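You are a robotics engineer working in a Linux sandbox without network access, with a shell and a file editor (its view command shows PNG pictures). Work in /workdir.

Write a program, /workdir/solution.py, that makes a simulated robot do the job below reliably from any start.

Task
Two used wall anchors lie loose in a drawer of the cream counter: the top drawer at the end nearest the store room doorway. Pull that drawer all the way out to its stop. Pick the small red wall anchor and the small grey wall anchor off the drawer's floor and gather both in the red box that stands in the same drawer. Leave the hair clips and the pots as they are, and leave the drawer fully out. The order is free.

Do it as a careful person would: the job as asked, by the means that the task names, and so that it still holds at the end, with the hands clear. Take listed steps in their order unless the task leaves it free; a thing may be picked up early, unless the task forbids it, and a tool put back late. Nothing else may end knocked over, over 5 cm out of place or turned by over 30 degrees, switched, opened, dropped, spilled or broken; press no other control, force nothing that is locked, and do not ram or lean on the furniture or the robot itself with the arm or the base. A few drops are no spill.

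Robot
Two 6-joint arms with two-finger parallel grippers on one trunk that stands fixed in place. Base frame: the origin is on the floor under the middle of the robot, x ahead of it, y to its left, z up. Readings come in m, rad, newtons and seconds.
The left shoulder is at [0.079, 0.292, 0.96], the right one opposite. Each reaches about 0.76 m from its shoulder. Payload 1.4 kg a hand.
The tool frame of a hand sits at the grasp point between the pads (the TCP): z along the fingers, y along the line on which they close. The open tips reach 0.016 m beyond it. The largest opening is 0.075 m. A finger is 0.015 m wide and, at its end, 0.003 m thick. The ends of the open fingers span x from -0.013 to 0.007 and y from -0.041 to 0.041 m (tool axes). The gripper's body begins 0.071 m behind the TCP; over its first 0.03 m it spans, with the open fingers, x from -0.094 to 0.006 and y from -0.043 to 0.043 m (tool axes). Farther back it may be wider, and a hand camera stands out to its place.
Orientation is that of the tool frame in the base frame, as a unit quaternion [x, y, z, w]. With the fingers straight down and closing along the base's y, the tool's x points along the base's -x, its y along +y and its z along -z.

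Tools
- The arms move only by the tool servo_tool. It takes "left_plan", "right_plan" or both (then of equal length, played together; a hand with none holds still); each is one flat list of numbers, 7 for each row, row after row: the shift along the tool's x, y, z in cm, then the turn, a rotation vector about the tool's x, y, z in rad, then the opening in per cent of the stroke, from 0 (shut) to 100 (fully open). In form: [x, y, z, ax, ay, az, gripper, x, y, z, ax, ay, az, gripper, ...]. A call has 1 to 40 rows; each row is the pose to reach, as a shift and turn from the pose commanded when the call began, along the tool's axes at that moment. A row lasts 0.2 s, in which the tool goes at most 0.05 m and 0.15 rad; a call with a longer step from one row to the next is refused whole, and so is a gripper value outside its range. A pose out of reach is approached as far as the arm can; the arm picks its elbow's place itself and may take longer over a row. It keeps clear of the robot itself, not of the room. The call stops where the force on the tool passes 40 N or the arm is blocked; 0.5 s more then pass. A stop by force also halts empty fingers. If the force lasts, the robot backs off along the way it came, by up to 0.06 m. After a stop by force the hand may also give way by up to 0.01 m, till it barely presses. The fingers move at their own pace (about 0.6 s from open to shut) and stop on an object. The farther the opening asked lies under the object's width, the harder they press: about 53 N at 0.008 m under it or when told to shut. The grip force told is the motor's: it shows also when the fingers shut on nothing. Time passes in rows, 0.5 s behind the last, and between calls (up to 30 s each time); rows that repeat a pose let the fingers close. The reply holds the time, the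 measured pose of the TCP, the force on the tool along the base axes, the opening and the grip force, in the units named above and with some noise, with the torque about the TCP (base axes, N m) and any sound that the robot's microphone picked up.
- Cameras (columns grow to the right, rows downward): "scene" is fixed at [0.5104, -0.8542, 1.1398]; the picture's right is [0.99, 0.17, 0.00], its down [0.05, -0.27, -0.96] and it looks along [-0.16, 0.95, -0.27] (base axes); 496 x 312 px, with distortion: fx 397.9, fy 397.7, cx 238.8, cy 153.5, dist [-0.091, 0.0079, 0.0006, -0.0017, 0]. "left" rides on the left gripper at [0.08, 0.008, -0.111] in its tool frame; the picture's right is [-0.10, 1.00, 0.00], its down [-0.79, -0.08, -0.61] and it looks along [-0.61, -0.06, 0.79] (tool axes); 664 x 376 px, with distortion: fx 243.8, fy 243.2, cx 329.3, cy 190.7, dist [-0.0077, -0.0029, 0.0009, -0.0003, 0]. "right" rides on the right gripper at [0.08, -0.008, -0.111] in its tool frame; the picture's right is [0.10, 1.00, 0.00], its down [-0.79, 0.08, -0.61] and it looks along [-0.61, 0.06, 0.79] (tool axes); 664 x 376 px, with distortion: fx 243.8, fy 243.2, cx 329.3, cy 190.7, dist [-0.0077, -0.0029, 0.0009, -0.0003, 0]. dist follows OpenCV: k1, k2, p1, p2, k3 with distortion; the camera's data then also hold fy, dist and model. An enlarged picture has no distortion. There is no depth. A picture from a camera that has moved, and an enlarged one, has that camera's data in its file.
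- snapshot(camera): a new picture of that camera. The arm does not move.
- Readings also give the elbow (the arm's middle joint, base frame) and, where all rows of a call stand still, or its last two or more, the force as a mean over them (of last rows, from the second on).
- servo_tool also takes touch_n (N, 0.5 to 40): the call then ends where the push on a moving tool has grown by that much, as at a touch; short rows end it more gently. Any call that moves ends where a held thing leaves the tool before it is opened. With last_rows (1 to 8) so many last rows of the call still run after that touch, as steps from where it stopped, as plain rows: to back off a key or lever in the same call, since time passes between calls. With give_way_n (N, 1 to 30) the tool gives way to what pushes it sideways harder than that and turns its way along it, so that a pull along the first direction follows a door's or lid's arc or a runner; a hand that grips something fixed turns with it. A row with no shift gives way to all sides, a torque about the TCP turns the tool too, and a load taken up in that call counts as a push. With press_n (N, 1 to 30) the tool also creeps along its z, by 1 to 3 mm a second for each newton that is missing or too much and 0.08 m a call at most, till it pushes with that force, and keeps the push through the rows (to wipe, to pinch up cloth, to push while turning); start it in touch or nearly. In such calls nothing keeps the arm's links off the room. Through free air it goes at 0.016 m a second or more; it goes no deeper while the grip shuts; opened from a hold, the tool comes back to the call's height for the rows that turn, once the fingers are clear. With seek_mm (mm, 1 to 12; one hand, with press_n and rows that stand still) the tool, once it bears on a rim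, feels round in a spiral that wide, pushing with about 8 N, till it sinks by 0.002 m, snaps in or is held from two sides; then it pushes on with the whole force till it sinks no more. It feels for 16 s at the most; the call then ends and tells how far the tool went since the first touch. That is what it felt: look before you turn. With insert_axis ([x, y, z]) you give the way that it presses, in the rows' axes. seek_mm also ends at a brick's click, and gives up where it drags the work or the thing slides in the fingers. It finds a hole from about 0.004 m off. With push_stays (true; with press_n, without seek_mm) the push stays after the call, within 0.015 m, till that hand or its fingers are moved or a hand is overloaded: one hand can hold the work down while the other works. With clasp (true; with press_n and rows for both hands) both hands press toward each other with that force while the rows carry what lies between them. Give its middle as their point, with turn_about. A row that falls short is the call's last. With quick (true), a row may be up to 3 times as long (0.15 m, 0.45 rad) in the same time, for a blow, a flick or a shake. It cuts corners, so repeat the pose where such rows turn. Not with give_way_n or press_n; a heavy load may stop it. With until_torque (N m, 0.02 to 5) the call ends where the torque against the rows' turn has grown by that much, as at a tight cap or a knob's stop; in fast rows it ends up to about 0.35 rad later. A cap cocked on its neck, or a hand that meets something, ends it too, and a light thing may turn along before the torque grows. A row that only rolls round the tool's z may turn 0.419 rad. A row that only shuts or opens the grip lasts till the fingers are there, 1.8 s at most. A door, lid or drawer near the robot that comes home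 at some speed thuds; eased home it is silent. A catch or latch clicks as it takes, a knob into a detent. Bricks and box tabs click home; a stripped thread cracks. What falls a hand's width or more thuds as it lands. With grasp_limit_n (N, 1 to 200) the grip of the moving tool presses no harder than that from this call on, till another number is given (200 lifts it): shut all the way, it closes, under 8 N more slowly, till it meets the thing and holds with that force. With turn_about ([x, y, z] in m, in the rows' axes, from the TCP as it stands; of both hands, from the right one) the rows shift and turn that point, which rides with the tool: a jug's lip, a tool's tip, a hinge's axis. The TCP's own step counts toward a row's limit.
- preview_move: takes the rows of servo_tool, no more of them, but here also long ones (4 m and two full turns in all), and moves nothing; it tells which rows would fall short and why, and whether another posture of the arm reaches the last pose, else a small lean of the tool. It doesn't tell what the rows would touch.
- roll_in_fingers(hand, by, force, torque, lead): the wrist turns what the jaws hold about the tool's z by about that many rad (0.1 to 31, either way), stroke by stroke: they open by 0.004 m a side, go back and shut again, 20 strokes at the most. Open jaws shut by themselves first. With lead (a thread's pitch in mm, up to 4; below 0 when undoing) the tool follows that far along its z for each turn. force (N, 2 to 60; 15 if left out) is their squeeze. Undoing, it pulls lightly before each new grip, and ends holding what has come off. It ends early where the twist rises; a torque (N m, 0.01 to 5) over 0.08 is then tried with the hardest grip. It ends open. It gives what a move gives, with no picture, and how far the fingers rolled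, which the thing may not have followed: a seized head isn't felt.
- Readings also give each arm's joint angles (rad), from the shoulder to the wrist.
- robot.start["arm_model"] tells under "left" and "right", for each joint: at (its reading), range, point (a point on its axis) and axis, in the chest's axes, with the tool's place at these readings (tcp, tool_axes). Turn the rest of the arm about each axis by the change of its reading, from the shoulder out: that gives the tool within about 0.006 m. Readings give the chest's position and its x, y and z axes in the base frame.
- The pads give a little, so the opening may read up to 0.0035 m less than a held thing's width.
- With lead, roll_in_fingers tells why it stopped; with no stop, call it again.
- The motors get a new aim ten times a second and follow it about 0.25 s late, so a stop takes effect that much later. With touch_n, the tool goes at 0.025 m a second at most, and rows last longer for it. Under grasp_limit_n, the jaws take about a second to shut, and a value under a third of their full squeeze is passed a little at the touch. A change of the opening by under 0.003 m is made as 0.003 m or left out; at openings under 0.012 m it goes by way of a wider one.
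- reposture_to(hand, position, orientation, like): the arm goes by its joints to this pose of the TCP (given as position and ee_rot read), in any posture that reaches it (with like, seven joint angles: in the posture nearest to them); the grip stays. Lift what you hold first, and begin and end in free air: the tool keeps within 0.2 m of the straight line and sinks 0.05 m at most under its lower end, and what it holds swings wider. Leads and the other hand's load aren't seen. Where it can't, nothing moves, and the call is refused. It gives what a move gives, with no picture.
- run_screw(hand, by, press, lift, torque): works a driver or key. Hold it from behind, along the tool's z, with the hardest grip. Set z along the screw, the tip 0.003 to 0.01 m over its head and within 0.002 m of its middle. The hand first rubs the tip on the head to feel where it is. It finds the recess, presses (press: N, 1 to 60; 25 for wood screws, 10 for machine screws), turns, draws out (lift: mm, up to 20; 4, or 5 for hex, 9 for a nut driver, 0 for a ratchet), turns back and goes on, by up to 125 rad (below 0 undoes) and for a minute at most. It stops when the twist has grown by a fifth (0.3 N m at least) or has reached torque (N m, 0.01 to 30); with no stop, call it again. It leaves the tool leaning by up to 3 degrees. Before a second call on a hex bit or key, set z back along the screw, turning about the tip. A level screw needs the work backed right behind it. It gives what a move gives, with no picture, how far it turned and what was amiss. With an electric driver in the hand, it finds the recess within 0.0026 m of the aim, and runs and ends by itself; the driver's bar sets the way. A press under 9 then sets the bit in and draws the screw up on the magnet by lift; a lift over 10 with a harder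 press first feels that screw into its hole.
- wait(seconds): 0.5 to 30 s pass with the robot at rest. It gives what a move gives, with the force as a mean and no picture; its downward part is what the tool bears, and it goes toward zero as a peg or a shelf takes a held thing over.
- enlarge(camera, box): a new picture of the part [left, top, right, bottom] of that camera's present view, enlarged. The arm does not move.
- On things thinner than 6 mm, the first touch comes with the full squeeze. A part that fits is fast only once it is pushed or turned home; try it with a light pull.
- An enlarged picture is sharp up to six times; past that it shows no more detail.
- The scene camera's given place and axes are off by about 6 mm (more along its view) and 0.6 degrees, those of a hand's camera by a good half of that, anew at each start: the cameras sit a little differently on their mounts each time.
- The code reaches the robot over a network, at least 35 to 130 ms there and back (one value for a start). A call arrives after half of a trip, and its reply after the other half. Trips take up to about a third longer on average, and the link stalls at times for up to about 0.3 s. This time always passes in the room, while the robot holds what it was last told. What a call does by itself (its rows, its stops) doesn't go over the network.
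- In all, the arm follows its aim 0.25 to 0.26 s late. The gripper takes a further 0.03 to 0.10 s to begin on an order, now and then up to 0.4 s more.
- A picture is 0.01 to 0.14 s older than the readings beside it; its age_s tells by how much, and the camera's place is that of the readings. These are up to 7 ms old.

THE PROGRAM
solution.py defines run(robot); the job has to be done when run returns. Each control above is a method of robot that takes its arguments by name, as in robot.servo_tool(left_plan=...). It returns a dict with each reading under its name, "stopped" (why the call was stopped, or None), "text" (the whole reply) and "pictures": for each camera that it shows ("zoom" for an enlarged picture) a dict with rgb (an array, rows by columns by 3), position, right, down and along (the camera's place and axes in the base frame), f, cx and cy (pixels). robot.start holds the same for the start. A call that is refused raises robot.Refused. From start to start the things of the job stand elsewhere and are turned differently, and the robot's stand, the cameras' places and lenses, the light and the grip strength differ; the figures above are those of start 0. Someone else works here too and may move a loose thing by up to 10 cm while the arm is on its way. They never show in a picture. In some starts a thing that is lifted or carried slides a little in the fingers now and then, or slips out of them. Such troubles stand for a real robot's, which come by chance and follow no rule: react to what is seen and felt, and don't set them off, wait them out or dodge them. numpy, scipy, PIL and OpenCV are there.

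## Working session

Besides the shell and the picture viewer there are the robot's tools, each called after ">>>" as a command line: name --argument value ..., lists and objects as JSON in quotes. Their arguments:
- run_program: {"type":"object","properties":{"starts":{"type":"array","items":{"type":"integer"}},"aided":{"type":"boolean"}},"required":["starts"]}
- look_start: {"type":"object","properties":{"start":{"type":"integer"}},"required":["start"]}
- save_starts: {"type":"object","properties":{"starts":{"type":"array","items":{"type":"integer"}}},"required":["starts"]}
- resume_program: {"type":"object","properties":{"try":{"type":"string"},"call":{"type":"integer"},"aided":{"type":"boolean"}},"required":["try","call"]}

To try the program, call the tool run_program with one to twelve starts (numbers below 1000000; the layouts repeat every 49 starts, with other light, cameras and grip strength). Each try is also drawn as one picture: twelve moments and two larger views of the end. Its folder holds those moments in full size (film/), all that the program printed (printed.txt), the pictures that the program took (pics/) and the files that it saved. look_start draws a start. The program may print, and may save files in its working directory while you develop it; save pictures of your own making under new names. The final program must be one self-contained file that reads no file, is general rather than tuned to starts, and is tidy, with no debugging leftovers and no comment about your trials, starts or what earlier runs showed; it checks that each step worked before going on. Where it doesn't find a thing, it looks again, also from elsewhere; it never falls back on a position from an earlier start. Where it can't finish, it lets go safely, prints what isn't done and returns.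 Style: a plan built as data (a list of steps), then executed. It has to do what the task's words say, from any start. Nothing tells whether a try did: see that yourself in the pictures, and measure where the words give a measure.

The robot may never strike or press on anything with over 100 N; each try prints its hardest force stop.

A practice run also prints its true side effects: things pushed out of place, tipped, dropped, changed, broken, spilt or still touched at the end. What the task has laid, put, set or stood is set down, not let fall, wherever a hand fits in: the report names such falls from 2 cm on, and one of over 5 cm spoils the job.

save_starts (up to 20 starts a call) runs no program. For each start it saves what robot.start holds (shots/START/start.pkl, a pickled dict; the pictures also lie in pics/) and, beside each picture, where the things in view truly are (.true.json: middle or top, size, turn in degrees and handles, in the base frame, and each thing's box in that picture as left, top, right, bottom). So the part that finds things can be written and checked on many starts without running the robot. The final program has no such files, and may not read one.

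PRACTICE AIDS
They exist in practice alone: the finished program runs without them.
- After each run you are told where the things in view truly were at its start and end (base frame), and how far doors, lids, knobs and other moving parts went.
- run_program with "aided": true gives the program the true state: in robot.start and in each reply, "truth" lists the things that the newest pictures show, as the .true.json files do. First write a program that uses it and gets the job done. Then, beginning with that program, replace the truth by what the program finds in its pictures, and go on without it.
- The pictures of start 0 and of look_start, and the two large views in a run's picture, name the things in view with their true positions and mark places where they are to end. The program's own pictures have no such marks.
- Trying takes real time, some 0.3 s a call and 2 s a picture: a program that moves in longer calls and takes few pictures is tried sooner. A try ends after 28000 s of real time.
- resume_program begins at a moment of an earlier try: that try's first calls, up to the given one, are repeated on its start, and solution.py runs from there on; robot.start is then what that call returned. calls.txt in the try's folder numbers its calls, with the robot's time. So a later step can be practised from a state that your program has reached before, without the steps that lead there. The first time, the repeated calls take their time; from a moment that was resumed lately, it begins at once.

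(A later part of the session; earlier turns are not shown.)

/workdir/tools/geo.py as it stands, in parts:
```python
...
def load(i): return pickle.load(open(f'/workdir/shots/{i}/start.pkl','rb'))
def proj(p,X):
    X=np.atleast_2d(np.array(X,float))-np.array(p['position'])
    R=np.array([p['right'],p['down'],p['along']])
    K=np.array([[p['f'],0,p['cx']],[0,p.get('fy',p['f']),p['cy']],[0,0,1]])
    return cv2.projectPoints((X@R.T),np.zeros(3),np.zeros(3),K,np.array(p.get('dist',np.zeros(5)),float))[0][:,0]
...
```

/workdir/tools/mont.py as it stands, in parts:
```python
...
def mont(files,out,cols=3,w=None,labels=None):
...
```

>>> run_program --starts '[24]' --aided true

```text
start 24: the program ran to its end; ended at 15 s after 9 calls; force stops 0; side effects: countera was not taken as far as it goes; picture: runs/007_start24/film.png
truly, at the start (base frame, m): grooming counter far right top drawer middle [0.809, 0.05, 0.729], slid to 0.0 (shut 0.0, open 0.39); hair brush middle [0.71, 0.263, 0.895], turned -88.0 degrees
truly, at the end (base frame, m): grooming counter far right top drawer middle [0.809, 0.05, 0.729], slid to 0.0 (shut 0.0, open 0.39)
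truly, parts that move: grooming counter far right top drawer slides from 0 (shut) to 390 (open) mm: 0 at the start, 0 to 0 on the way, 0 at the end
1 park left t 2.4 cmd [0.2  0.45 1.02] err mm [-0.2 -1.5 -1.9] deg [0.4 0.2 0.2] F [-2.0, -3.3, -3.2] w 0.075 0.1 q [-0.775, -0.166, 0.0, 1.813, 1.407, 1.557, -0.246] None [] 3.8s
2 y19 right t 4.2 cmd [ 0.36 -0.2   0.93] err mm [-1.5 -0.7  1.1] deg [ 0.2 -0.4 -0.3] F [-1.4, -0.1, 1.4] w 0.075 0.1 q [0.323, 0.335, 0.0, 1.623, 1.175, 1.571, -0.007] None [] 2.9s
4 y109 right t 7.9 cmd [ 0.36 -0.2   0.93] err mm [-0.5 -0.6 -2.1] deg [ 0.   0.4 -0.4] F [-1.1, -0.4, -1.4] w 0.075 0.0 q [0.459, 0.202, 0.0, 1.808, 1.138, 1.569, -1.438] None [] 5.4s
6 y109 right t 9.2 cmd [ 0.36 -0.2   0.93] err mm [-0.5 -0.1 -2.1] deg [-0.1  0.4 -0.3] F [4.1, 0.6, 0.0] w 0.0227 0.1 q [0.461, 0.202, 0.0, 1.81, 1.136, 1.569, -1.44] None [] 1.8s
8 y-65 right t 15.1 cmd [ 0.36 -0.2   0.93] err mm [-1.  -0.3 -2. ] deg [-0.2  0.4  0.8] F [-0.8, -1.3, -0.8] w 0.0227 0.0 q [0.187, 0.22, 0.0, 1.789, 1.141, 1.573, 1.323] None [] 8.8s
```

```bash
cd /workdir; ls; ls tools runs runs/007_start24 runs/007_start24/pics; cat solution.py
```

```text
pics
runs
shots
solution.py
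start0
tools
view
runs:
002_start1
005_start0
006_start15
006_start2
006_start20
006_start4
007_start24

runs/007_start24:
calls.txt
film
film.png
pics
printed.txt
rep000.pkl
rep001.pkl
rep002.pkl
rep003.pkl
rep004.pkl
rep005.pkl
rep006.pkl
rep007.pkl
rep008.pkl
rep009.pkl
solution.py

runs/007_start24/pics:
000_left.json
000_left.png
000_right.json
000_right.png
000_scene.json
000_scene.png
003_zoom.json
003_zoom.png
006_zoom.json
006_zoom.png
008_zoom.json
008_zoom.png
011_zoom.json
011_zoom.png

tools:
fit0.py
geo.py
lib0.py
mont.py
t1.py
t2.py
t3.py
t4.py
import numpy as np, cv2, pickle, time
from scipy.spatial.transform import Rotation as Rot
np.set_printoptions(precision=4,suppress=True,linewidth=200)
LOG=[]
def unit(v):
    v=np.array(v,float);return v/np.linalg.norm(v)
def frame(z,x):
    z=unit(z);x=np.array(x,float);x=unit(x-z*(x@z));return np.array([x,np.cross(z,x),z]).T
class Bot:
    def __init__(s,robot):
        s.r=robot;s.last=robot.start;s.n=0
        s.cmd={h:s.pose(h) for h in('left','right')}
        s.grip={'left':100,'right':100}
        s.keep('start',robot.start)
    def keep(s,tag,rep):
        pickle.dump((tag,rep,{h:s.cmd[h] for h in s.cmd}),open(f'rep{s.n:03d}.pkl','wb'));s.n+=1
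    def pose(s,h): return np.array(s.last[h+'_position']),Rot.from_quat(s.last[h+'_ee_rot']).as_matrix()
    def rows(s,h,way,step=0.03,turn=0.12,grip=None,hold=0):
        p0,R0=s.cmd[h];p,R=p0,R0;out=[]
        g=s.grip[h] if grip is None else grip
        for q,Q in way:
            Q=R if Q is None else Q;q=np.array(q,float)
            w=Rot.from_matrix(R.T@Q).as_rotvec()
            n=max(1,int(np.ceil(max(np.linalg.norm(q-p)/step,np.linalg.norm(w)/turn))))
            for k in range(1,n+1):
                out.append([*(R0.T@(p+(q-p)*k/n-p0)*100),*Rot.from_matrix(R0.T@R@Rot.from_rotvec(w*k/n).as_matrix()).as_rotvec(),g])
            p,R=q,Q
        out+=[out[-1]]*hold
        return out,(p,R),g
    def go(s,h,way,step=0.03,turn=0.12,grip=None,hold=0,tag='',**kw):
        rows,end,g=s.rows(h,way,step,turn,grip,hold)
        t=time.time()
        s.last=s.r.servo_tool(**{h+'_plan':[float(v) for r in rows for v in r]},**kw)
        s.cmd[h]=end;s.grip[h]=g
        p,R=s.pose(h)
        print(s.n,tag,h,'t',s.last['clock'],'cmd',end[0],'err mm',(p-end[0])*1000,'deg',np.degrees(Rot.from_matrix(R@end[1].T).as_rotvec()).round(1),'F',s.last[h+'_ft_force'],'w',s.last[h+'_grip_width'],s.last[h+'_grasp_force'],'q',s.last[h+'_joint angles'],s.last['stopped'],list(s.last.get('pictures',{})),'%.1fs'%(time.time()-t))
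        if s.last['stopped']: s.cmd[h]=(p,R)
        s.keep(tag,s.last)
        return s.last
    def snap(s,c,tag=''):
        r=s.r.snapshot(camera=c);s.keep('snap '+tag,r);return r
LO=np.array([-2.58,-1.535,0.035,-1.535,0.035,-2.059]);HI=np.array([3.0,2.059,3.054,1.535,3.106,2.059])
def ik(h,p,R):
    s=1 if h=='left' else -1
    x,y,z=R.T
    W=np.array(p)-0.1666*z-0.0435*x-np.array([0.06,0.3*s,0.96])
    phi=np.arctan2(W[1],W[0]);r=np.array([np.cos(phi),np.sin(phi),0]);n=np.array([-r[1],r[0],0])
    pitch=np.arctan2(z@r,z[2])%(2*np.pi)
    q5=np.arccos(-s*(z@n))
    u=r*np.sin(pitch)+np.array([0,0,np.cos(pitch)])
    P=W-0.0739*u
    a,b=P@r-0.02,P[2];d=np.hypot(a,b);L1,L2=0.264,0.2522
    c=(d*d-L1*L1-L2*L2)/(2*L1*L2)
    if abs(c)>1: return None
    e=np.arccos(c)
    q2=np.arctan2(a,b)-np.arctan2(L2*np.sin(e),L1+L2*np.cos(e))
    q3=e+0.2403
    x0=np.cross(n,u)
    q6=-s*np.arctan2(np.cross(x0,x)@z,x0@x)
    return np.array([-s*phi,q2,q3,pitch-q2-q3,q5,q6])
UP=np.array([0,0,1.])
def mg(h,p,R):
    q=ik(h,p,R)
    return -9 if q is None else min(np.minimum(q-LO,HI-q).min(),q[2]-0.24-0.15)
def rz(d): return Rot.from_euler('z',d,degrees=True).as_matrix()
def pitched(t,yaw=0):
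    t=np.radians(t);return rz(yaw)@frame([np.sin(t),0,-np.cos(t)],[-1,0,0])
def run(robot):
    b=Bot(robot)
    sc=robot.start['pictures']['scene']
    b.go('left',[([0.2,0.45,1.02],pitched(5,30))],tag='park',step=0.04)
    p=np.array([0.36,-0.2,0.93])
    d=p-sc['position'];yaw=np.degrees(np.arctan2(d[1],d[0]))
    for y,g in [(yaw-90,100),(yaw,100),(yaw,30),(yaw-180+5,30)]:
        b.go('right',[(p,pitched(0,y))],tag='y%d'%y,grip=g)
        X=np.array([sc['right'],sc['down'],sc['along']])@(p+[0,0,0.12]-sc['position'])
        u=X[:2]/X[2]*sc['f']+[sc['cx'],sc['cy']]
        b.keep('zoom',robot.enlarge(camera='scene',box=[int(u[0]-100),max(0,int(u[1]-100)),int(u[0]+100),int(u[1]+100)]))
```

```bash
cd /workdir; cat tools/lib0.py; cat tools/geo.py; cat tools/mont.py
```

```text
import numpy as np, cv2, pickle, time
from scipy.spatial.transform import Rotation as Rot
np.set_printoptions(precision=4,suppress=True,linewidth=200)
LOG=[]
def unit(v):
    v=np.array(v,float);return v/np.linalg.norm(v)
def frame(z,x):
    z=unit(z);x=np.array(x,float);x=unit(x-z*(x@z));return np.array([x,np.cross(z,x),z]).T
class Bot:
    def __init__(s,robot):
        s.r=robot;s.last=robot.start;s.n=0
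        s.cmd={h:s.pose(h) for h in('left','right')}
        s.grip={'left':100,'right':100}
        s.keep('start',robot.start)
    def keep(s,tag,rep):
        pickle.dump((tag,rep,{h:s.cmd[h] for h in s.cmd}),open(f'rep{s.n:03d}.pkl','wb'));s.n+=1
    def pose(s,h): return np.array(s.last[h+'_position']),Rot.from_quat(s.last[h+'_ee_rot']).as_matrix()
    def rows(s,h,way,step=0.03,turn=0.12,grip=None,hold=0):
        p0,R0=s.cmd[h];p,R=p0,R0;out=[]
        g=s.grip[h] if grip is None else grip
        for q,Q in way:
            Q=R if Q is None else Q;q=np.array(q,float)
            w=Rot.from_matrix(R.T@Q).as_rotvec()
            n=max(1,int(np.ceil(max(np.linalg.norm(q-p)/step,np.linalg.norm(w)/turn))))
            for k in range(1,n+1):
                out.append([*(R0.T@(p+(q-p)*k/n-p0)*100),*Rot.from_matrix(R0.T@R@Rot.from_rotvec(w*k/n).as_matrix()).as_rotvec(),g])
            p,R=q,Q
        out+=[out[-1]]*hold
        return out,(p,R),g
    def go(s,h,way,step=0.03,turn=0.12,grip=None,hold=0,tag='',**kw):
        rows,end,g=s.rows(h,way,step,turn,grip,hold)
        t=time.time()
        s.last=s.r.servo_tool(**{h+'_plan':[float(v) for r in rows for v in r]},**kw)
        s.cmd[h]=end;s.grip[h]=g
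        p,R=s.pose(h)
        print(s.n,tag,h,'t',s.last['clock'],'cmd',end[0],'err mm',(p-end[0])*1000,'deg',np.degrees(Rot.from_matrix(R@end[1].T).as_rotvec()).round(1),'F',s.last[h+'_ft_force'],'w',s.last[h+'_grip_width'],s.last[h+'_grasp_force'],'q',s.last[h+'_joint angles'],s.last['stopped'],list(s.last.get('pictures',{})),'%.1fs'%(time.time()-t))
        if s.last['stopped']: s.cmd[h]=(p,R)
        s.keep(tag,s.last)
        return s.last
    def snap(s,c,tag=''):
        r=s.r.snapshot(camera=c);s.keep('snap '+tag,r);return r
LO=np.array([-2.58,-1.535,0.035,-1.535,0.035,-2.059]);HI=np.array([3.0,2.059,3.054,1.535,3.106,2.059])
def ik(h,p,R):
    s=1 if h=='left' else -1
    x,y,z=R.T
    W=np.array(p)-0.1666*z-0.0435*x-np.array([0.06,0.3*s,0.96])
    phi=np.arctan2(W[1],W[0]);r=np.array([np.cos(phi),np.sin(phi),0]);n=np.array([-r[1],r[0],0])
    pitch=np.arctan2(z@r,z[2])%(2*np.pi)
    q5=np.arccos(-s*(z@n))
    u=r*np.sin(pitch)+np.array([0,0,np.cos(pitch)])
    P=W-0.0739*u
    a,b=P@r-0.02,P[2];d=np.hypot(a,b);L1,L2=0.264,0.2522
    c=(d*d-L1*L1-L2*L2)/(2*L1*L2)
    if abs(c)>1: return None
    e=np.arccos(c)
    q2=np.arctan2(a,b)-np.arctan2(L2*np.sin(e),L1+L2*np.cos(e))
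    q3=e+0.2403
    x0=np.cross(n,u)
    q6=-s*np.arctan2(np.cross(x0,x)@z,x0@x)
    return np.array([-s*phi,q2,q3,pitch-q2-q3,q5,q6])
UP=np.array([0,0,1.])
def mg(h,p,R):
    q=ik(h,p,R)
    return -9 if q is None else min(np.minimum(q-LO,HI-q).min(),q[2]-0.24-0.15)
def rz(d): return Rot.from_euler('z',d,degrees=True).as_matrix()
def pitched(t,yaw=0):
    t=np.radians(t);return rz(yaw)@frame([np.sin(t),0,-np.cos(t)],[-1,0,0])
import numpy as np,cv2,pickle,json
def load(i): return pickle.load(open(f'/workdir/shots/{i}/start.pkl','rb'))
def proj(p,X):
    X=np.atleast_2d(np.array(X,float))-np.array(p['position'])
    R=np.array([p['right'],p['down'],p['along']])
    K=np.array([[p['f'],0,p['cx']],[0,p.get('fy',p['f']),p['cy']],[0,0,1]])
    return cv2.projectPoints((X@R.T),np.zeros(3),np.zeros(3),K,np.array(p.get('dist',np.zeros(5)),float))[0][:,0]
def ray(p,uv):
    K=np.array([[p['f'],0,p['cx']],[0,p.get('fy',p['f']),p['cy']],[0,0,1]])
    n=cv2.undistortPoints(np.array(uv,float).reshape(-1,1,2),K,np.array(p.get('dist',np.zeros(5)),float))[:,0]
    R=np.array([p['right'],p['down'],p['along']])
    d=np.c_[n,np.ones(len(n))]@R
    return d/np.linalg.norm(d,axis=1,keepdims=True)
def tri(obs):
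    A=np.zeros((3,3));b=np.zeros(3)
    for p,uv in obs:
        d=ray(p,uv)[0];M=np.eye(3)-np.outer(d,d);A+=M;b+=M@np.array(p['position'])
    return np.linalg.solve(A,b)
def truth_frame(i):
    for c in ['scene','left','right']:
        for t in json.load(open(f'/workdir/shots/{i}/pics/000_{c}.true.json'))['things']:
            if 'top drawer' in t['name'] and 'far right' in t['name']:
                a=-np.array(t['axis']);a/=np.linalg.norm(a)
                R=np.array([a,np.cross([0,0,1],a),[0,0,1]]).T
                o=np.array(t['handles'][0]);o[2]=0
                return o,R
def incounter(i,c='scene'):
    p=dict(load(i)['pictures'][c]);o,R=truth_frame(i)
    p['position']=R.T@(p['position']-o)
    for k in ['right','down','along']: p[k]=R.T@p[k]
    return p
import sys,cv2,numpy as np
def mont(files,out,cols=3,w=None,labels=None):
    ims=[cv2.imread(f) if isinstance(f,str) else f for f in files]
    if w is None: w=max(i.shape[1] for i in ims)
    ims=[cv2.resize(i,(w,int(i.shape[0]*w/i.shape[1])),interpolation=cv2.INTER_CUBIC if w>i.shape[1] else cv2.INTER_AREA) for i in ims]
    h=max(i.shape[0] for i in ims)
    rows=(len(ims)+cols-1)//cols
    M=np.zeros((rows*h,cols*w,3),np.uint8)
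    for k,i in enumerate(ims):
        i=i.copy()
        l=labels[k] if labels else (files[k][-32:] if isinstance(files[k],str) else '')
        cv2.putText(i,l,(3,14),0,0.45,(0,255,255),1)
        M[k//cols*h:k//cols*h+i.shape[0],k%cols*w:(k%cols+1)*w]=i
    cv2.imwrite(out,M)
if __name__=='__main__':
    mont(sys.argv[4:],sys.argv[1],int(sys.argv[2]),int(sys.argv[3]) or None)
```

```bash
cd /workdir; cat tools/fit0.py; cat tools/t3.py; cat tools/t4.py
```

```text
import numpy as np,cv2,pickle,glob,sys
from scipy.spatial.transform import Rotation as Rot
from scipy.ndimage import gaussian_filter1d
np.set_printoptions(precision=4,suppress=True,linewidth=200)
D=dict(face=0.035,yl=0.25,yr=-0.248,g1=0.667,g2=0.482,g3=0.297,g4=0.112,tx=0.02,tz0=0.85,ty=-0.265,door=0.8,door2=1.35,
       hw=0.064,pitch=0.185,pt=0.018,pw=0.248,ptop=0.847,pbot=0.67,wi=0.213,wo=0.225,wz=0.80,fi=0.065,back=0.55,depth=0.62)
def edges(D,d):
    g=type('g',(),D);E=[]
    def add(k,a,b):E.append((k,np.array(a,float),np.array(b,float)))
    add('wood',(g.tx,g.ty,g.tz0),(g.tx,1.2,g.tz0))
    add('step',(g.tx,g.ty,0.88),(g.tx,1.2,0.88))
    add('step',(g.tx,g.ty,0.88),(0.5,g.ty,0.88))
    add('line',(g.face,g.yl,g.g4),(g.face,g.yl,0.82))
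    add('line',(g.face,g.door,g.g4),(g.face,g.door,0.65))
    if d<0.01:
        for z in (g.g1,g.g2,g.g3): add('line',(g.face,g.yr,z),(g.face,g.yl,z))
        add('step',(g.face,g.yr,g.g4),(g.face,1.2,g.g4))
        add('step',(g.face,g.yr,g.g4),(g.face,g.yr,0.82))
        for k in range(4):
            z=0.771-k*g.pitch
            add('bar',(0,-g.hw+0.012,z),(0,g.hw-0.012,z))
            for s in(1,-1): add('bar',(0.012,s*g.hw,z),(g.face-0.003,s*g.hw,z))
    else:
        f=g.face-d
        add('step',(f,-g.pw,g.ptop),(f,g.pw,g.ptop))
        add('step',(f+g.pt,-g.pw,g.ptop),(f+g.pt,g.pw,g.ptop))
        add('bar',(-d,-g.hw+0.012,0.771),(-d,g.hw-0.012,0.771))
        for s in(1,-1):
            add('bar',(0.012-d,s*g.hw,0.771),(f-0.003,s*g.hw,0.771))
            add('step',(f,s*g.pw,g.ptop),(f+g.pt,s*g.pw,g.ptop))
            add('step',(f+0.03,s*g.wi,g.wz),(g.face,s*g.wi,g.wz))
            add('step',(f+0.03,s*g.wo,g.wz),(g.face,s*g.wo,g.wz))
            add('soft',(f+0.03,s*g.wi,0.696),(g.face,s*g.wi,0.696))
        add('soft',(g.fi-d,-g.wi,0.696),(g.fi-d,g.wi,0.696))
        add('step',(g.fi-d,-g.wi,g.wz),(g.fi-d,g.wi,g.wz))
        add('soft',(g.back-d,-g.wi,0.696),(g.back-d,g.wi,0.696))
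    return E
class V:
    def __init__(s,pic,o,A):
        s.K=np.array([[pic['f'],0,pic['cx']],[0,pic.get('fy',pic['f']),pic['cy']],[0,0,1]])
        s.rgb=cv2.undistort(pic['rgb'],s.K,np.array(pic['dist'])) if 'dist' in pic else pic['rgb']
        s.c=A.T@(np.array(pic['position'])-o);s.R=A.T@np.array([pic['right'],pic['down'],pic['along']]).T
        s.R=Rot.from_matrix(s.R).as_matrix()
        s.c0,s.R0=s.c.copy(),s.R.copy()
    def proj(s,X,c=None,R=None):
        P=(np.atleast_2d(X)-(s.c if c is None else c))@(s.R if R is None else R)
        z=np.maximum(P[:,2:],1e-3)
        return P[:,:2]/z*[s.K[0,0],s.K[1,1]]+s.K[:2,2]
    def draw(s,E,k=2):
        im=cv2.resize(s.rgb[:,:,::-1],None,fx=k,fy=k,interpolation=cv2.INTER_CUBIC)
        for t,a,b in E:
            X=a+(b-a)*np.linspace(0,1,max(3,int(np.linalg.norm(b-a)/0.01)))[:,None]
            for u in s.proj(X):
                if np.abs(u).max()<3000: cv2.circle(im,tuple(np.round(((u+0.5)*k-0.5)*16).astype(int)),16,(255,0,255) if t!='bar' else (0,255,0),-1,cv2.LINE_AA,4)
        return im
def runviews(run):
    out=[];last=None
    for f in sorted(glob.glob(run+'/rep*.pkl')):
        tag,r,cmd=pickle.load(open(f,'rb'))
        if 'left_position' in r: last=r
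        if tag=='start':
            T=[t for t in r['truth'] if 'far right top drawer' in t['name']][0]
            a=-np.array(T['axis']);a/=np.linalg.norm(a);A=np.array([a,np.cross([0,0,1],a),[0,0,1]]).T
            o=np.array(T['handles'][0]);o[2]=0
        for c,p in r.get('pictures',{}).items():
            if c in('left','right'):
                v=V(p,o,A);v.hand=c;v.name=f[-22:]+c
                tt=[t for t in r['truth'] if 'far right top drawer' in t['name']]
                v.d=tt[0]['now'] if tt else out[-1].d
                v.tcp=A.T@(np.array(last[c+'_position'])-o);v.TR=A.T@Rot.from_quat(last[c+'_ee_rot']).as_matrix()
                v.q=np.delete(last[c+'_joint angles'],2);v.w=last[c+'_grip_width'];v.A=A;v.o=o
                v.things=[dict(t,centre=A.T@(np.array(t['centre'])-o)) for t in r['truth']]
                out.append(v)
    return out
from scipy.optimize import least_squares
def gripmask(rgb):
    g=cv2.GaussianBlur(rgb.max(2),(0,0),1.5)
    m=(g<95).astype(np.uint8);m[:140]=0
    m=cv2.morphologyEx(m,cv2.MORPH_OPEN,np.ones((3,3),np.uint8))
    n,l=cv2.connectedComponents(m)
    k=np.bincount(l[330:,250:420].ravel());k[0]=0
    m=(l==k.argmax()).astype(np.uint8)
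    m[300:,190:480]=1
    return cv2.dilate(m,np.ones((9,9),np.uint8))>0
def segments(v):
    g=cv2.cvtColor(v.rgb,cv2.COLOR_RGB2GRAY)
    S=cv2.createLineSegmentDetector(cv2.LSD_REFINE_STD,0.8,0.6,1.0).detect(g)[0].reshape(-1,4).astype(float)
    m=gripmask(v.rgb);mid=(S[:,:2]+S[:,2:])/2;L=np.linalg.norm(S[:,:2]-S[:,2:],axis=1)
    ok=(L>14)&~m[np.clip(mid[:,1],0,375).astype(int),np.clip(mid[:,0],0,663).astype(int)]
    return S[ok]
def vp(v):
    S=segments(v);Ki=np.linalg.inv(v.K)
    a=np.c_[S[:,:2],np.ones(len(S))]@Ki.T;b=np.c_[S[:,2:],np.ones(len(S))]@Ki.T
    L=np.linalg.norm(S[:,:2]-S[:,2:],axis=1)
    a/=np.linalg.norm(a,axis=1)[:,None];b/=np.linalg.norm(b,axis=1)[:,None]
    n=np.cross(a,b);n/=np.linalg.norm(n,axis=1)[:,None];m=a+b;m/=np.linalg.norm(m,axis=1)[:,None]
    def res(R):
        return np.abs(n@np.swapaxes(R,-1,-2))/np.sqrt(np.maximum(1-(m@np.swapaxes(R,-1,-2))**2,0.01))
    g=np.radians(np.arange(-9,9.1,1.5));W=np.array(np.meshgrid(g,g,g)).reshape(3,-1).T
    Rs=Rot.from_rotvec(W).as_matrix()@v.R0
    sc=(np.exp(-0.5*(res(Rs).min(-1)/0.025)**2)*L).sum(1)
    w=W[sc.argmax()]
    f=lambda w:res(Rot.from_rotvec(w).as_matrix()@v.R0).min(-1)*L**1.0
    w=least_squares(f,w,loss='cauchy',f_scale=0.4).x
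    return w
def boxes(D,d):
    g=type('g',(),D);f=g.face-d
    B=[((g.tx,g.ty,g.tz0),(0.65,2,0.88))]
    if d>0.01:
        B+=[((f,-g.pw,g.pbot),(f+g.pt,g.pw,g.ptop)),((f,-g.wo,0.685),(g.back-d,g.wo,0.696)),
            ((f,-g.wo,0.685),(g.back-d,-g.wi,g.wz)),((f,g.wi,0.685),(g.back-d,g.wo,g.wz)),((f,-g.wo,0.685),(g.fi-d,g.wo,g.wz))]
    return np.array(B)
def hidden(c,X,B):
    r=X-c;r=np.where(np.abs(r)<1e-9,1e-9,r)
    t0=(B[:,None,0]+0.0015-c)/r;t1=(B[:,None,1]-0.0015-c)/r
    a=np.minimum(t0,t1).max(-1);b=np.maximum(t0,t1).min(-1)
    return ((a<b)&(a<1)&(b>0)).any(0)
def prep(v):
    L=np.log(v.rgb.astype(np.float32)+12)
    v.F=np.dstack([L.mean(2),L[...,0]-L[...,2],L[...,0]-L[...,1]]);v.m=gripmask(v.rgb)
    v.m[:3]=v.m[-3:]=True;v.m[:,:3]=v.m[:,-3:]=True
def measure(v,D,w):
    E=edges(D,v.d);B=boxes(D,v.d);out=[]
    for ei,(k,a,b) in enumerate(E):
        t=np.linspace(0,1,400);X=a+(b-a)*t[:,None];u=v.proj(X)
        ok=(((X-v.c)@v.R)[:,2]>0.03)&(u>0).all(1)&(u<[663,375]).all(1)
        if ok.sum()<3: continue
        t,X,u=t[ok],X[ok],u[ok]
        s=np.linalg.norm(u-u[0],axis=1)
        if s[-1]<5: continue
        n=max(1,int(s[-1]/10));idx=np.searchsorted(s,(np.arange(n)+0.5)/n*s[-1]);t,X,u=t[idx],X[idx],u[idx]
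        e=v.proj(X+(b-a)*1e-3)-u;e/=np.linalg.norm(e,axis=1)[:,None];N=np.c_[-e[:,1],e[:,0]]
        rad=0.0057*v.K[0,0]/((X-v.c)@v.R)[:,2] if k=='bar' else 0*t
        W=int(w+rad.max()+4)
        o=np.arange(-W,W+0.1,0.5)
        P=(u[:,None,None]+o[None,:,None,None]*N[:,None,None]+np.arange(-4,5,2)[None,None,:,None]*e[:,None,None]).astype(np.float32)
        pr=cv2.remap(v.F,P.reshape(n,-1,2),None,cv2.INTER_LINEAR,borderMode=cv2.BORDER_REPLICATE).reshape(n,len(o),5,3).mean(2)
        bad=cv2.remap(v.m.astype(np.uint8),P[:,:,2],None,cv2.INTER_NEAREST,borderValue=1)>0
        g=gaussian_filter1d(pr,1.6,axis=1,order=1)*2
        if k=='line': r=gaussian_filter1d(pr[...,0],2,axis=1,order=2)*12
        elif k=='wood': r=np.abs(g[...,1])*2
        elif k=='soft': r=np.abs(g[...,0])
        else: r=np.linalg.norm(g*[1,1.5,1.5],axis=2)
        if k=='bar':
            r=np.array([np.sqrt(np.interp(o+q,o,x)*np.interp(o-q,o,x)) for x,q in zip(r,rad)])
        r=np.maximum(r,0)*~bad
        rr=r*np.exp(-0.5*(o/(w*0.7))**2)*(np.abs(o)<=w)
        rr[:,1:-1]*=(r[:,1:-1]>=r[:,2:])&(r[:,1:-1]>=r[:,:-2])
        j=rr.argmax(1).clip(1,len(o)-2);i=np.arange(n)
        good=(rr[i,j]>0.012)&~hidden(v.c,X,B)&~bad[:,len(o)//2]
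        off=o[j]+0.25*(r[i,j-1]-r[i,j+1])/np.minimum(r[i,j-1]-2*r[i,j]+r[i,j+1],-1e-9)
        for m in np.where(good)[0]: out.append((ei,t[m],*(u[m]+off[m]*N[m]),*N[m],min(1,r[m,j[m]]/0.05)*(0.5 if k in('soft','bar') else 1)))
    return np.array(out)
def posed(v,x):
    Q=Rot.from_rotvec(x[3:6]).as_matrix()
    return v.tcp+x[:3]+Q@(v.c0-v.tcp),Q@v.R0
def resid(v,x,E,M):
    A=np.array([e[1] for e in E])[M[:,0].astype(int)];B=np.array([e[2] for e in E])[M[:,0].astype(int)]
    return ((v.proj(A+(B-A)*M[:,1:2],*posed(v,x))-M[:,2:4])*M[:,4:6]).sum(1)
def refine(v,D,ws=(14,10,7,5,3),sp=0.008):
    E=edges(D,v.d)
    for w in ws:
        v.c,v.R=posed(v,v.x);M=measure(v,D,w)
        def f(x):
            r=resid(v,x,E,M);s=max(0.7,w/4)
            return np.r_[np.sign(r)*np.sqrt(np.log1p((r/s)**2))*M[:,6],x[:3]/sp,(x[3:]-v.w0)/0.008]
        v.x=least_squares(f,v.x,x_scale=0.01).x
    v.c,v.R=posed(v,v.x);v.M=M
    return np.median(np.abs(resid(v,v.x,E,M)))
import sys;sys.path.insert(0,'tools')
from fit0 import *
from mont import mont
from scipy.sparse import lil_matrix
D.update({'face': 0.0363, 'yl': 0.2496, 'yr': -0.2467, 'g1': 0.6612, 'g2': 0.4746, 'g3': 0.2883, 'g4': 0.0992, 'tx': 0.0121, 'tz0': 0.8553, 'ty': -0.2558, 'door': 0.751, 'door2': 1.35, 'hw': 0.0641, 'pitch': 0.1836, 'pt': 0.0169, 'pw': 0.248, 'ptop': 0.8463, 'pbot': 0.67, 'wi': 0.2118, 'wo': 0.2217, 'wz': 0.7931, 'fi': 0.0644, 'back': 0.5413, 'depth': 0.62})
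vs=[v for s in [2,4,20,15] for v in runviews(f'runs/006_start{s}') if v.w>0.02 or v.d>0.1]
for v in vs:
    prep(v);v.w0=vp(v);v.x=np.r_[0,0,0,v.w0];v.e=refine(v,D,(24,18,14,10,7,5,3),0.012)
keys=[k for k in D if k not in('door2','depth','pbot')]
for it in range(6):
    use=[v for v in vs if v.e<0.8]
    # Gauss-Newton with Schur-free dense solve
    n=len(use);H=np.zeros((6*n+len(keys),)*2);g=np.zeros(len(H))
    for i,v in enumerate(use):
        E=edges(D,v.d);r=resid(v,v.x,E,v.M);w=v.M[:,6]**2/(1+(r/0.7)**2)
        J=[(resid(v,v.x+1e-5*e,E,v.M)-r)/1e-5 for e in np.eye(6)]+[(resid(v,v.x,edges(dict(D,**{k:D[k]+1e-5}),v.d),v.M)-r)/1e-5 for k in keys]
        J=np.array(J).T;ix=np.r_[6*i:6*i+6,6*n:len(H)]
        H[np.ix_(ix,ix)]+=J.T@(J*w[:,None]);g[ix]+=J.T@(w*r)
        H[ix[:3],ix[:3]]+=1/0.01**2;g[ix[:3]]+=v.x[:3]/0.01**2
    H+=np.eye(len(H))*1/0.02**2
    s=-np.linalg.solve(H,g)
    for i,v in enumerate(use): v.x=v.x+s[6*i:6*i+6]
    for k,x in zip(keys,s[6*n:]): D[k]=round(float(D[k]+x),4)
    for v in vs: v.w0=v.x[3:].copy();v.e=refine(v,D,(7,4,3),0.012)
    print(len(use),np.mean([v.e for v in use]),D)
for v in vs: print(v.name,'%.2f'%v.e,len(v.M),(v.A@v.x[:3]*1000).round(1),np.degrees(v.A@v.x[3:]).round(1))
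pickle.dump((D,vs),open('view/t3.pkl','wb'))
import sys;sys.path.insert(0,'tools')
from fit0 import *
D,vs=pickle.load(open('view/t3.pkl','rb'))
def axes(h,q):
    s=1 if h=='left' else -1
    phi=-s*q[0];r=np.array([np.cos(phi),np.sin(phi),0]);n=np.array([-r[1],r[0],0]);U=np.array([0,0,1.])
    d=lambda a:r*np.sin(a)+U*np.cos(a)
    B=np.array([0.06,0.3*s,0.96]);S=B+0.02*r;El=S+0.264*d(q[1]);P=El+0.2522*d(q[1]+q[2]-0.2403);u=d(q[1]+q[2]+q[3]);W=P+0.0739*u
    z=u*np.sin(q[4])-s*n*np.cos(q[4])
    return np.array([B,S,El,P,W,W]),np.array([U,n,n,n,np.cross(n,u),z])
for run in ['start2/','start4/','start20/','start15/']:
    V_=[v for v in vs if run in v.name and v.hand=='left' and v.e<0.3 and len(v.M)>158]
    Js=[];ys=[]
    for v in V_:
        P,A=axes(v.hand,v.q);tcp=v.o+v.A@v.tcp;TR=v.A@v.TR
        J=np.r_[np.cross(A,tcp-P).T,A.T]
        J=np.c_[J,np.kron(np.eye(2),TR),np.eye(6)]
        Js.append(J);ys.append(np.r_[v.A@v.x[:3],v.A@v.x[3:]])
    W=np.tile([1/0.0015]*3+[1/0.003]*3,len(Js))
    J=np.vstack(Js);y=np.concatenate(ys)
    for name,pr in [('joints',[0.06]*6+[0.0035]*3+[0.006]*3+[1e-5]*6),('joints+base',[0.06]*6+[0.0035]*3+[0.006]*3+[0.01]*3+[0.02]*3),('joints+tool',[0.06]*6+[0.01]*3+[0.04]*3+[1e-5]*6)]:
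        x=np.linalg.lstsq(np.r_[J*W[:,None],np.diag(1/np.array(pr))],np.r_[y*W,np.zeros(len(pr))],rcond=None)[0]
        r=(J@x-y).reshape(-1,6)
        print(run,name,len(Js),'dq',np.degrees(x[:6]).round(1),'tool',(x[6:9]*1000).round(1),np.degrees(x[9:12]).round(1),'base',(x[12:15]*1000).round(1),np.degrees(x[15:]).round(1),'rms',(r[:,:3].std(0)*1000).round(1),np.degrees(r[:,3:].std(0)).round(2))
```

```bash
cd /workdir; python3 tools/mont.py view/a.png 2 700 runs/007_start24/pics/0*_zoom.png; cat runs/007_start24/printed.txt
```

```text
1 park left t 2.4 cmd [0.2  0.45 1.02] err mm [-0.2 -1.5 -1.9] deg [0.4 0.2 0.2] F [-2.0, -3.3, -3.2] w 0.075 0.1 q [-0.775, -0.166, 0.0, 1.813, 1.407, 1.557, -0.246] None [] 3.8s
2 y19 right t 4.2 cmd [ 0.36 -0.2   0.93] err mm [-1.5 -0.7  1.1] deg [ 0.2 -0.4 -0.3] F [-1.4, -0.1, 1.4] w 0.075 0.1 q [0.323, 0.335, 0.0, 1.623, 1.175, 1.571, -0.007] None [] 2.9s
4 y109 right t 7.9 cmd [ 0.36 -0.2   0.93] err mm [-0.5 -0.6 -2.1] deg [ 0.   0.4 -0.4] F [-1.1, -0.4, -1.4] w 0.075 0.0 q [0.459, 0.202, 0.0, 1.808, 1.138, 1.569, -1.438] None [] 5.4s
6 y109 right t 9.2 cmd [ 0.36 -0.2   0.93] err mm [-0.5 -0.1 -2.1] deg [-0.1  0.4 -0.3] F [4.1, 0.6, 0.0] w 0.0227 0.1 q [0.461, 0.202, 0.0, 1.81, 1.136, 1.569, -1.44] None [] 1.8s
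8 y-65 right t 15.1 cmd [ 0.36 -0.2   0.93] err mm [-1.  -0.3 -2. ] deg [-0.2  0.4  0.8] F [-0.8, -1.3, -0.8] w 0.0227 0.0 q [0.187, 0.22, 0.0, 1.789, 1.141, 1.573, 1.323] None [] 8.8s
```

View /workdir/view/a.png

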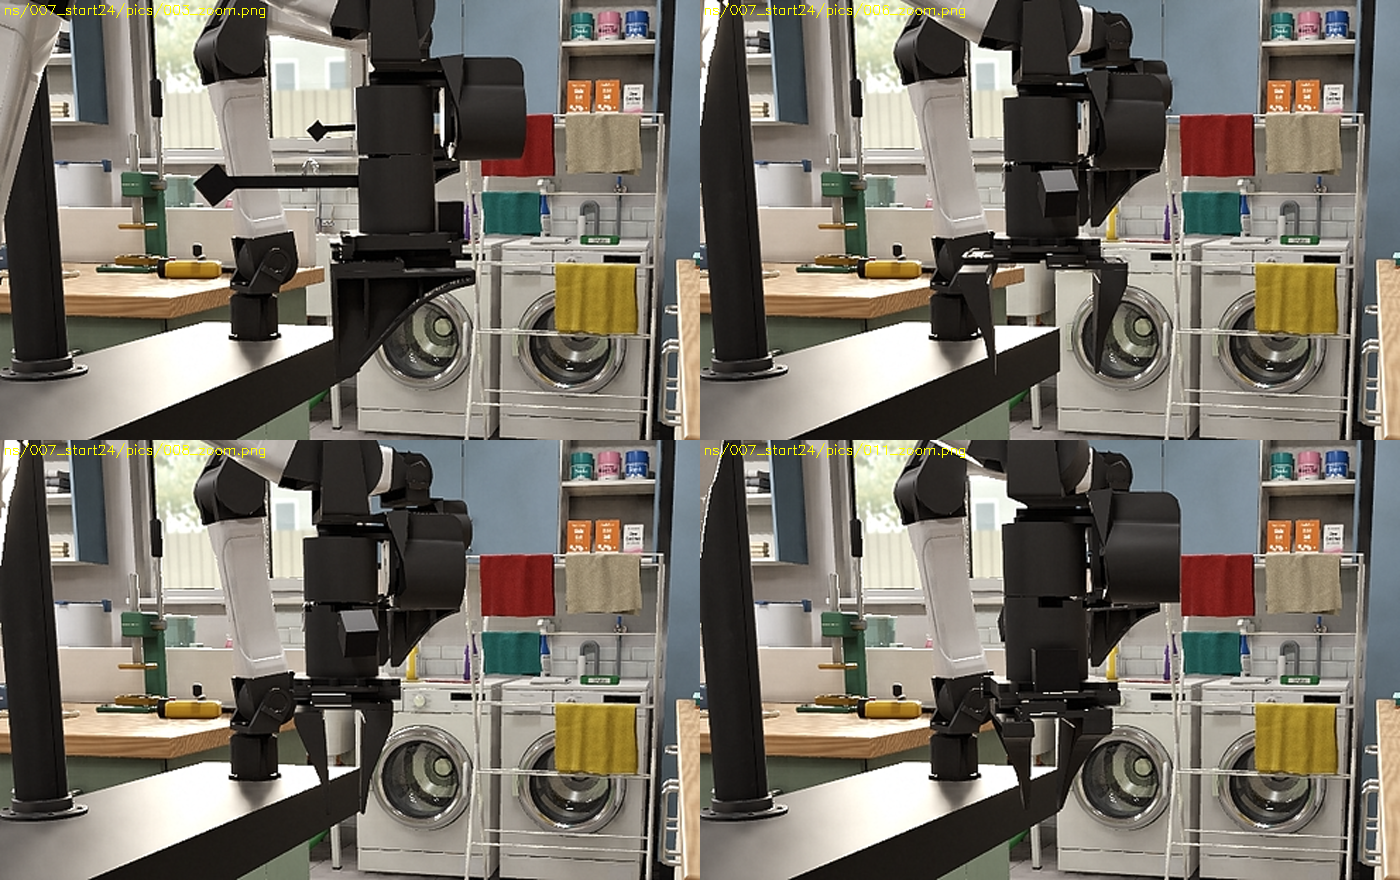

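```bash
cd /workdir; cat > tools/t5.py <<'E'
import sys;sys.path.insert(0,'tools')
import numpy as np,cv2,pickle,glob
from scipy.spatial.transform import Rotation as Rot
from geo import proj
from mont import mont
ims=[]
k=0
for f in sorted(glob.glob('runs/007_start24/rep*.pkl')):
    tag,r,cmd=pickle.load(open(f,'rb'))
    if 'right_position' in r: last=r
    if tag=='zoom':
        p=list(r['pictures'].values())[0]
        P=np.array(last['right_position']);R=Rot.from_quat(last['right_ee_rot']).as_matrix()
        ax=0 if k==0 else 1
        s=2400
        a=np.arange(-0.14,0.14,1/s);z=np.arange(-0.28,0.04,1/s)
        A,Z=np.meshgrid(a,z)
        off=np.zeros(3)
        X=P+A[...,None]*R[:,ax]+Z[...,None]*R[:,2]+(0 if k==0 else -0.0*R[:,0])
        u=proj(p,X.reshape(-1,3)).reshape(*A.shape,2).astype(np.float32)
        im=cv2.remap(p['rgb'][:,:,::-1],u,None,cv2.INTER_CUBIC)
        im=(255*(im/255.)**0.6).astype(np.uint8)
        for v in np.arange(-0.14,0.14,0.02):
            x=int((v+0.14)*s);cv2.line(im,(x,0),(x,im.shape[0]),(0,200,0) if abs(v)>1e-6 else (0,0,255),1);cv2.putText(im,'%d'%round(v*1000),(x+2,im.shape[0]-5),0,0.4,(0,0,255))
        for v in np.arange(-0.28,0.04,0.02):
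            y=int((v+0.28)*s);cv2.line(im,(0,y),(im.shape[1],y),(0,200,0) if abs(v)>1e-6 else (0,0,255),1);cv2.putText(im,'%d'%round(v*1000),(2,y-2),0,0.4,(0,0,255))
        ims.append(im);k+=1
mont(ims[:3],'view/a.png',3,labels=['','',''])
E
python3 tools/t5.py
```

```text
(no output)
```

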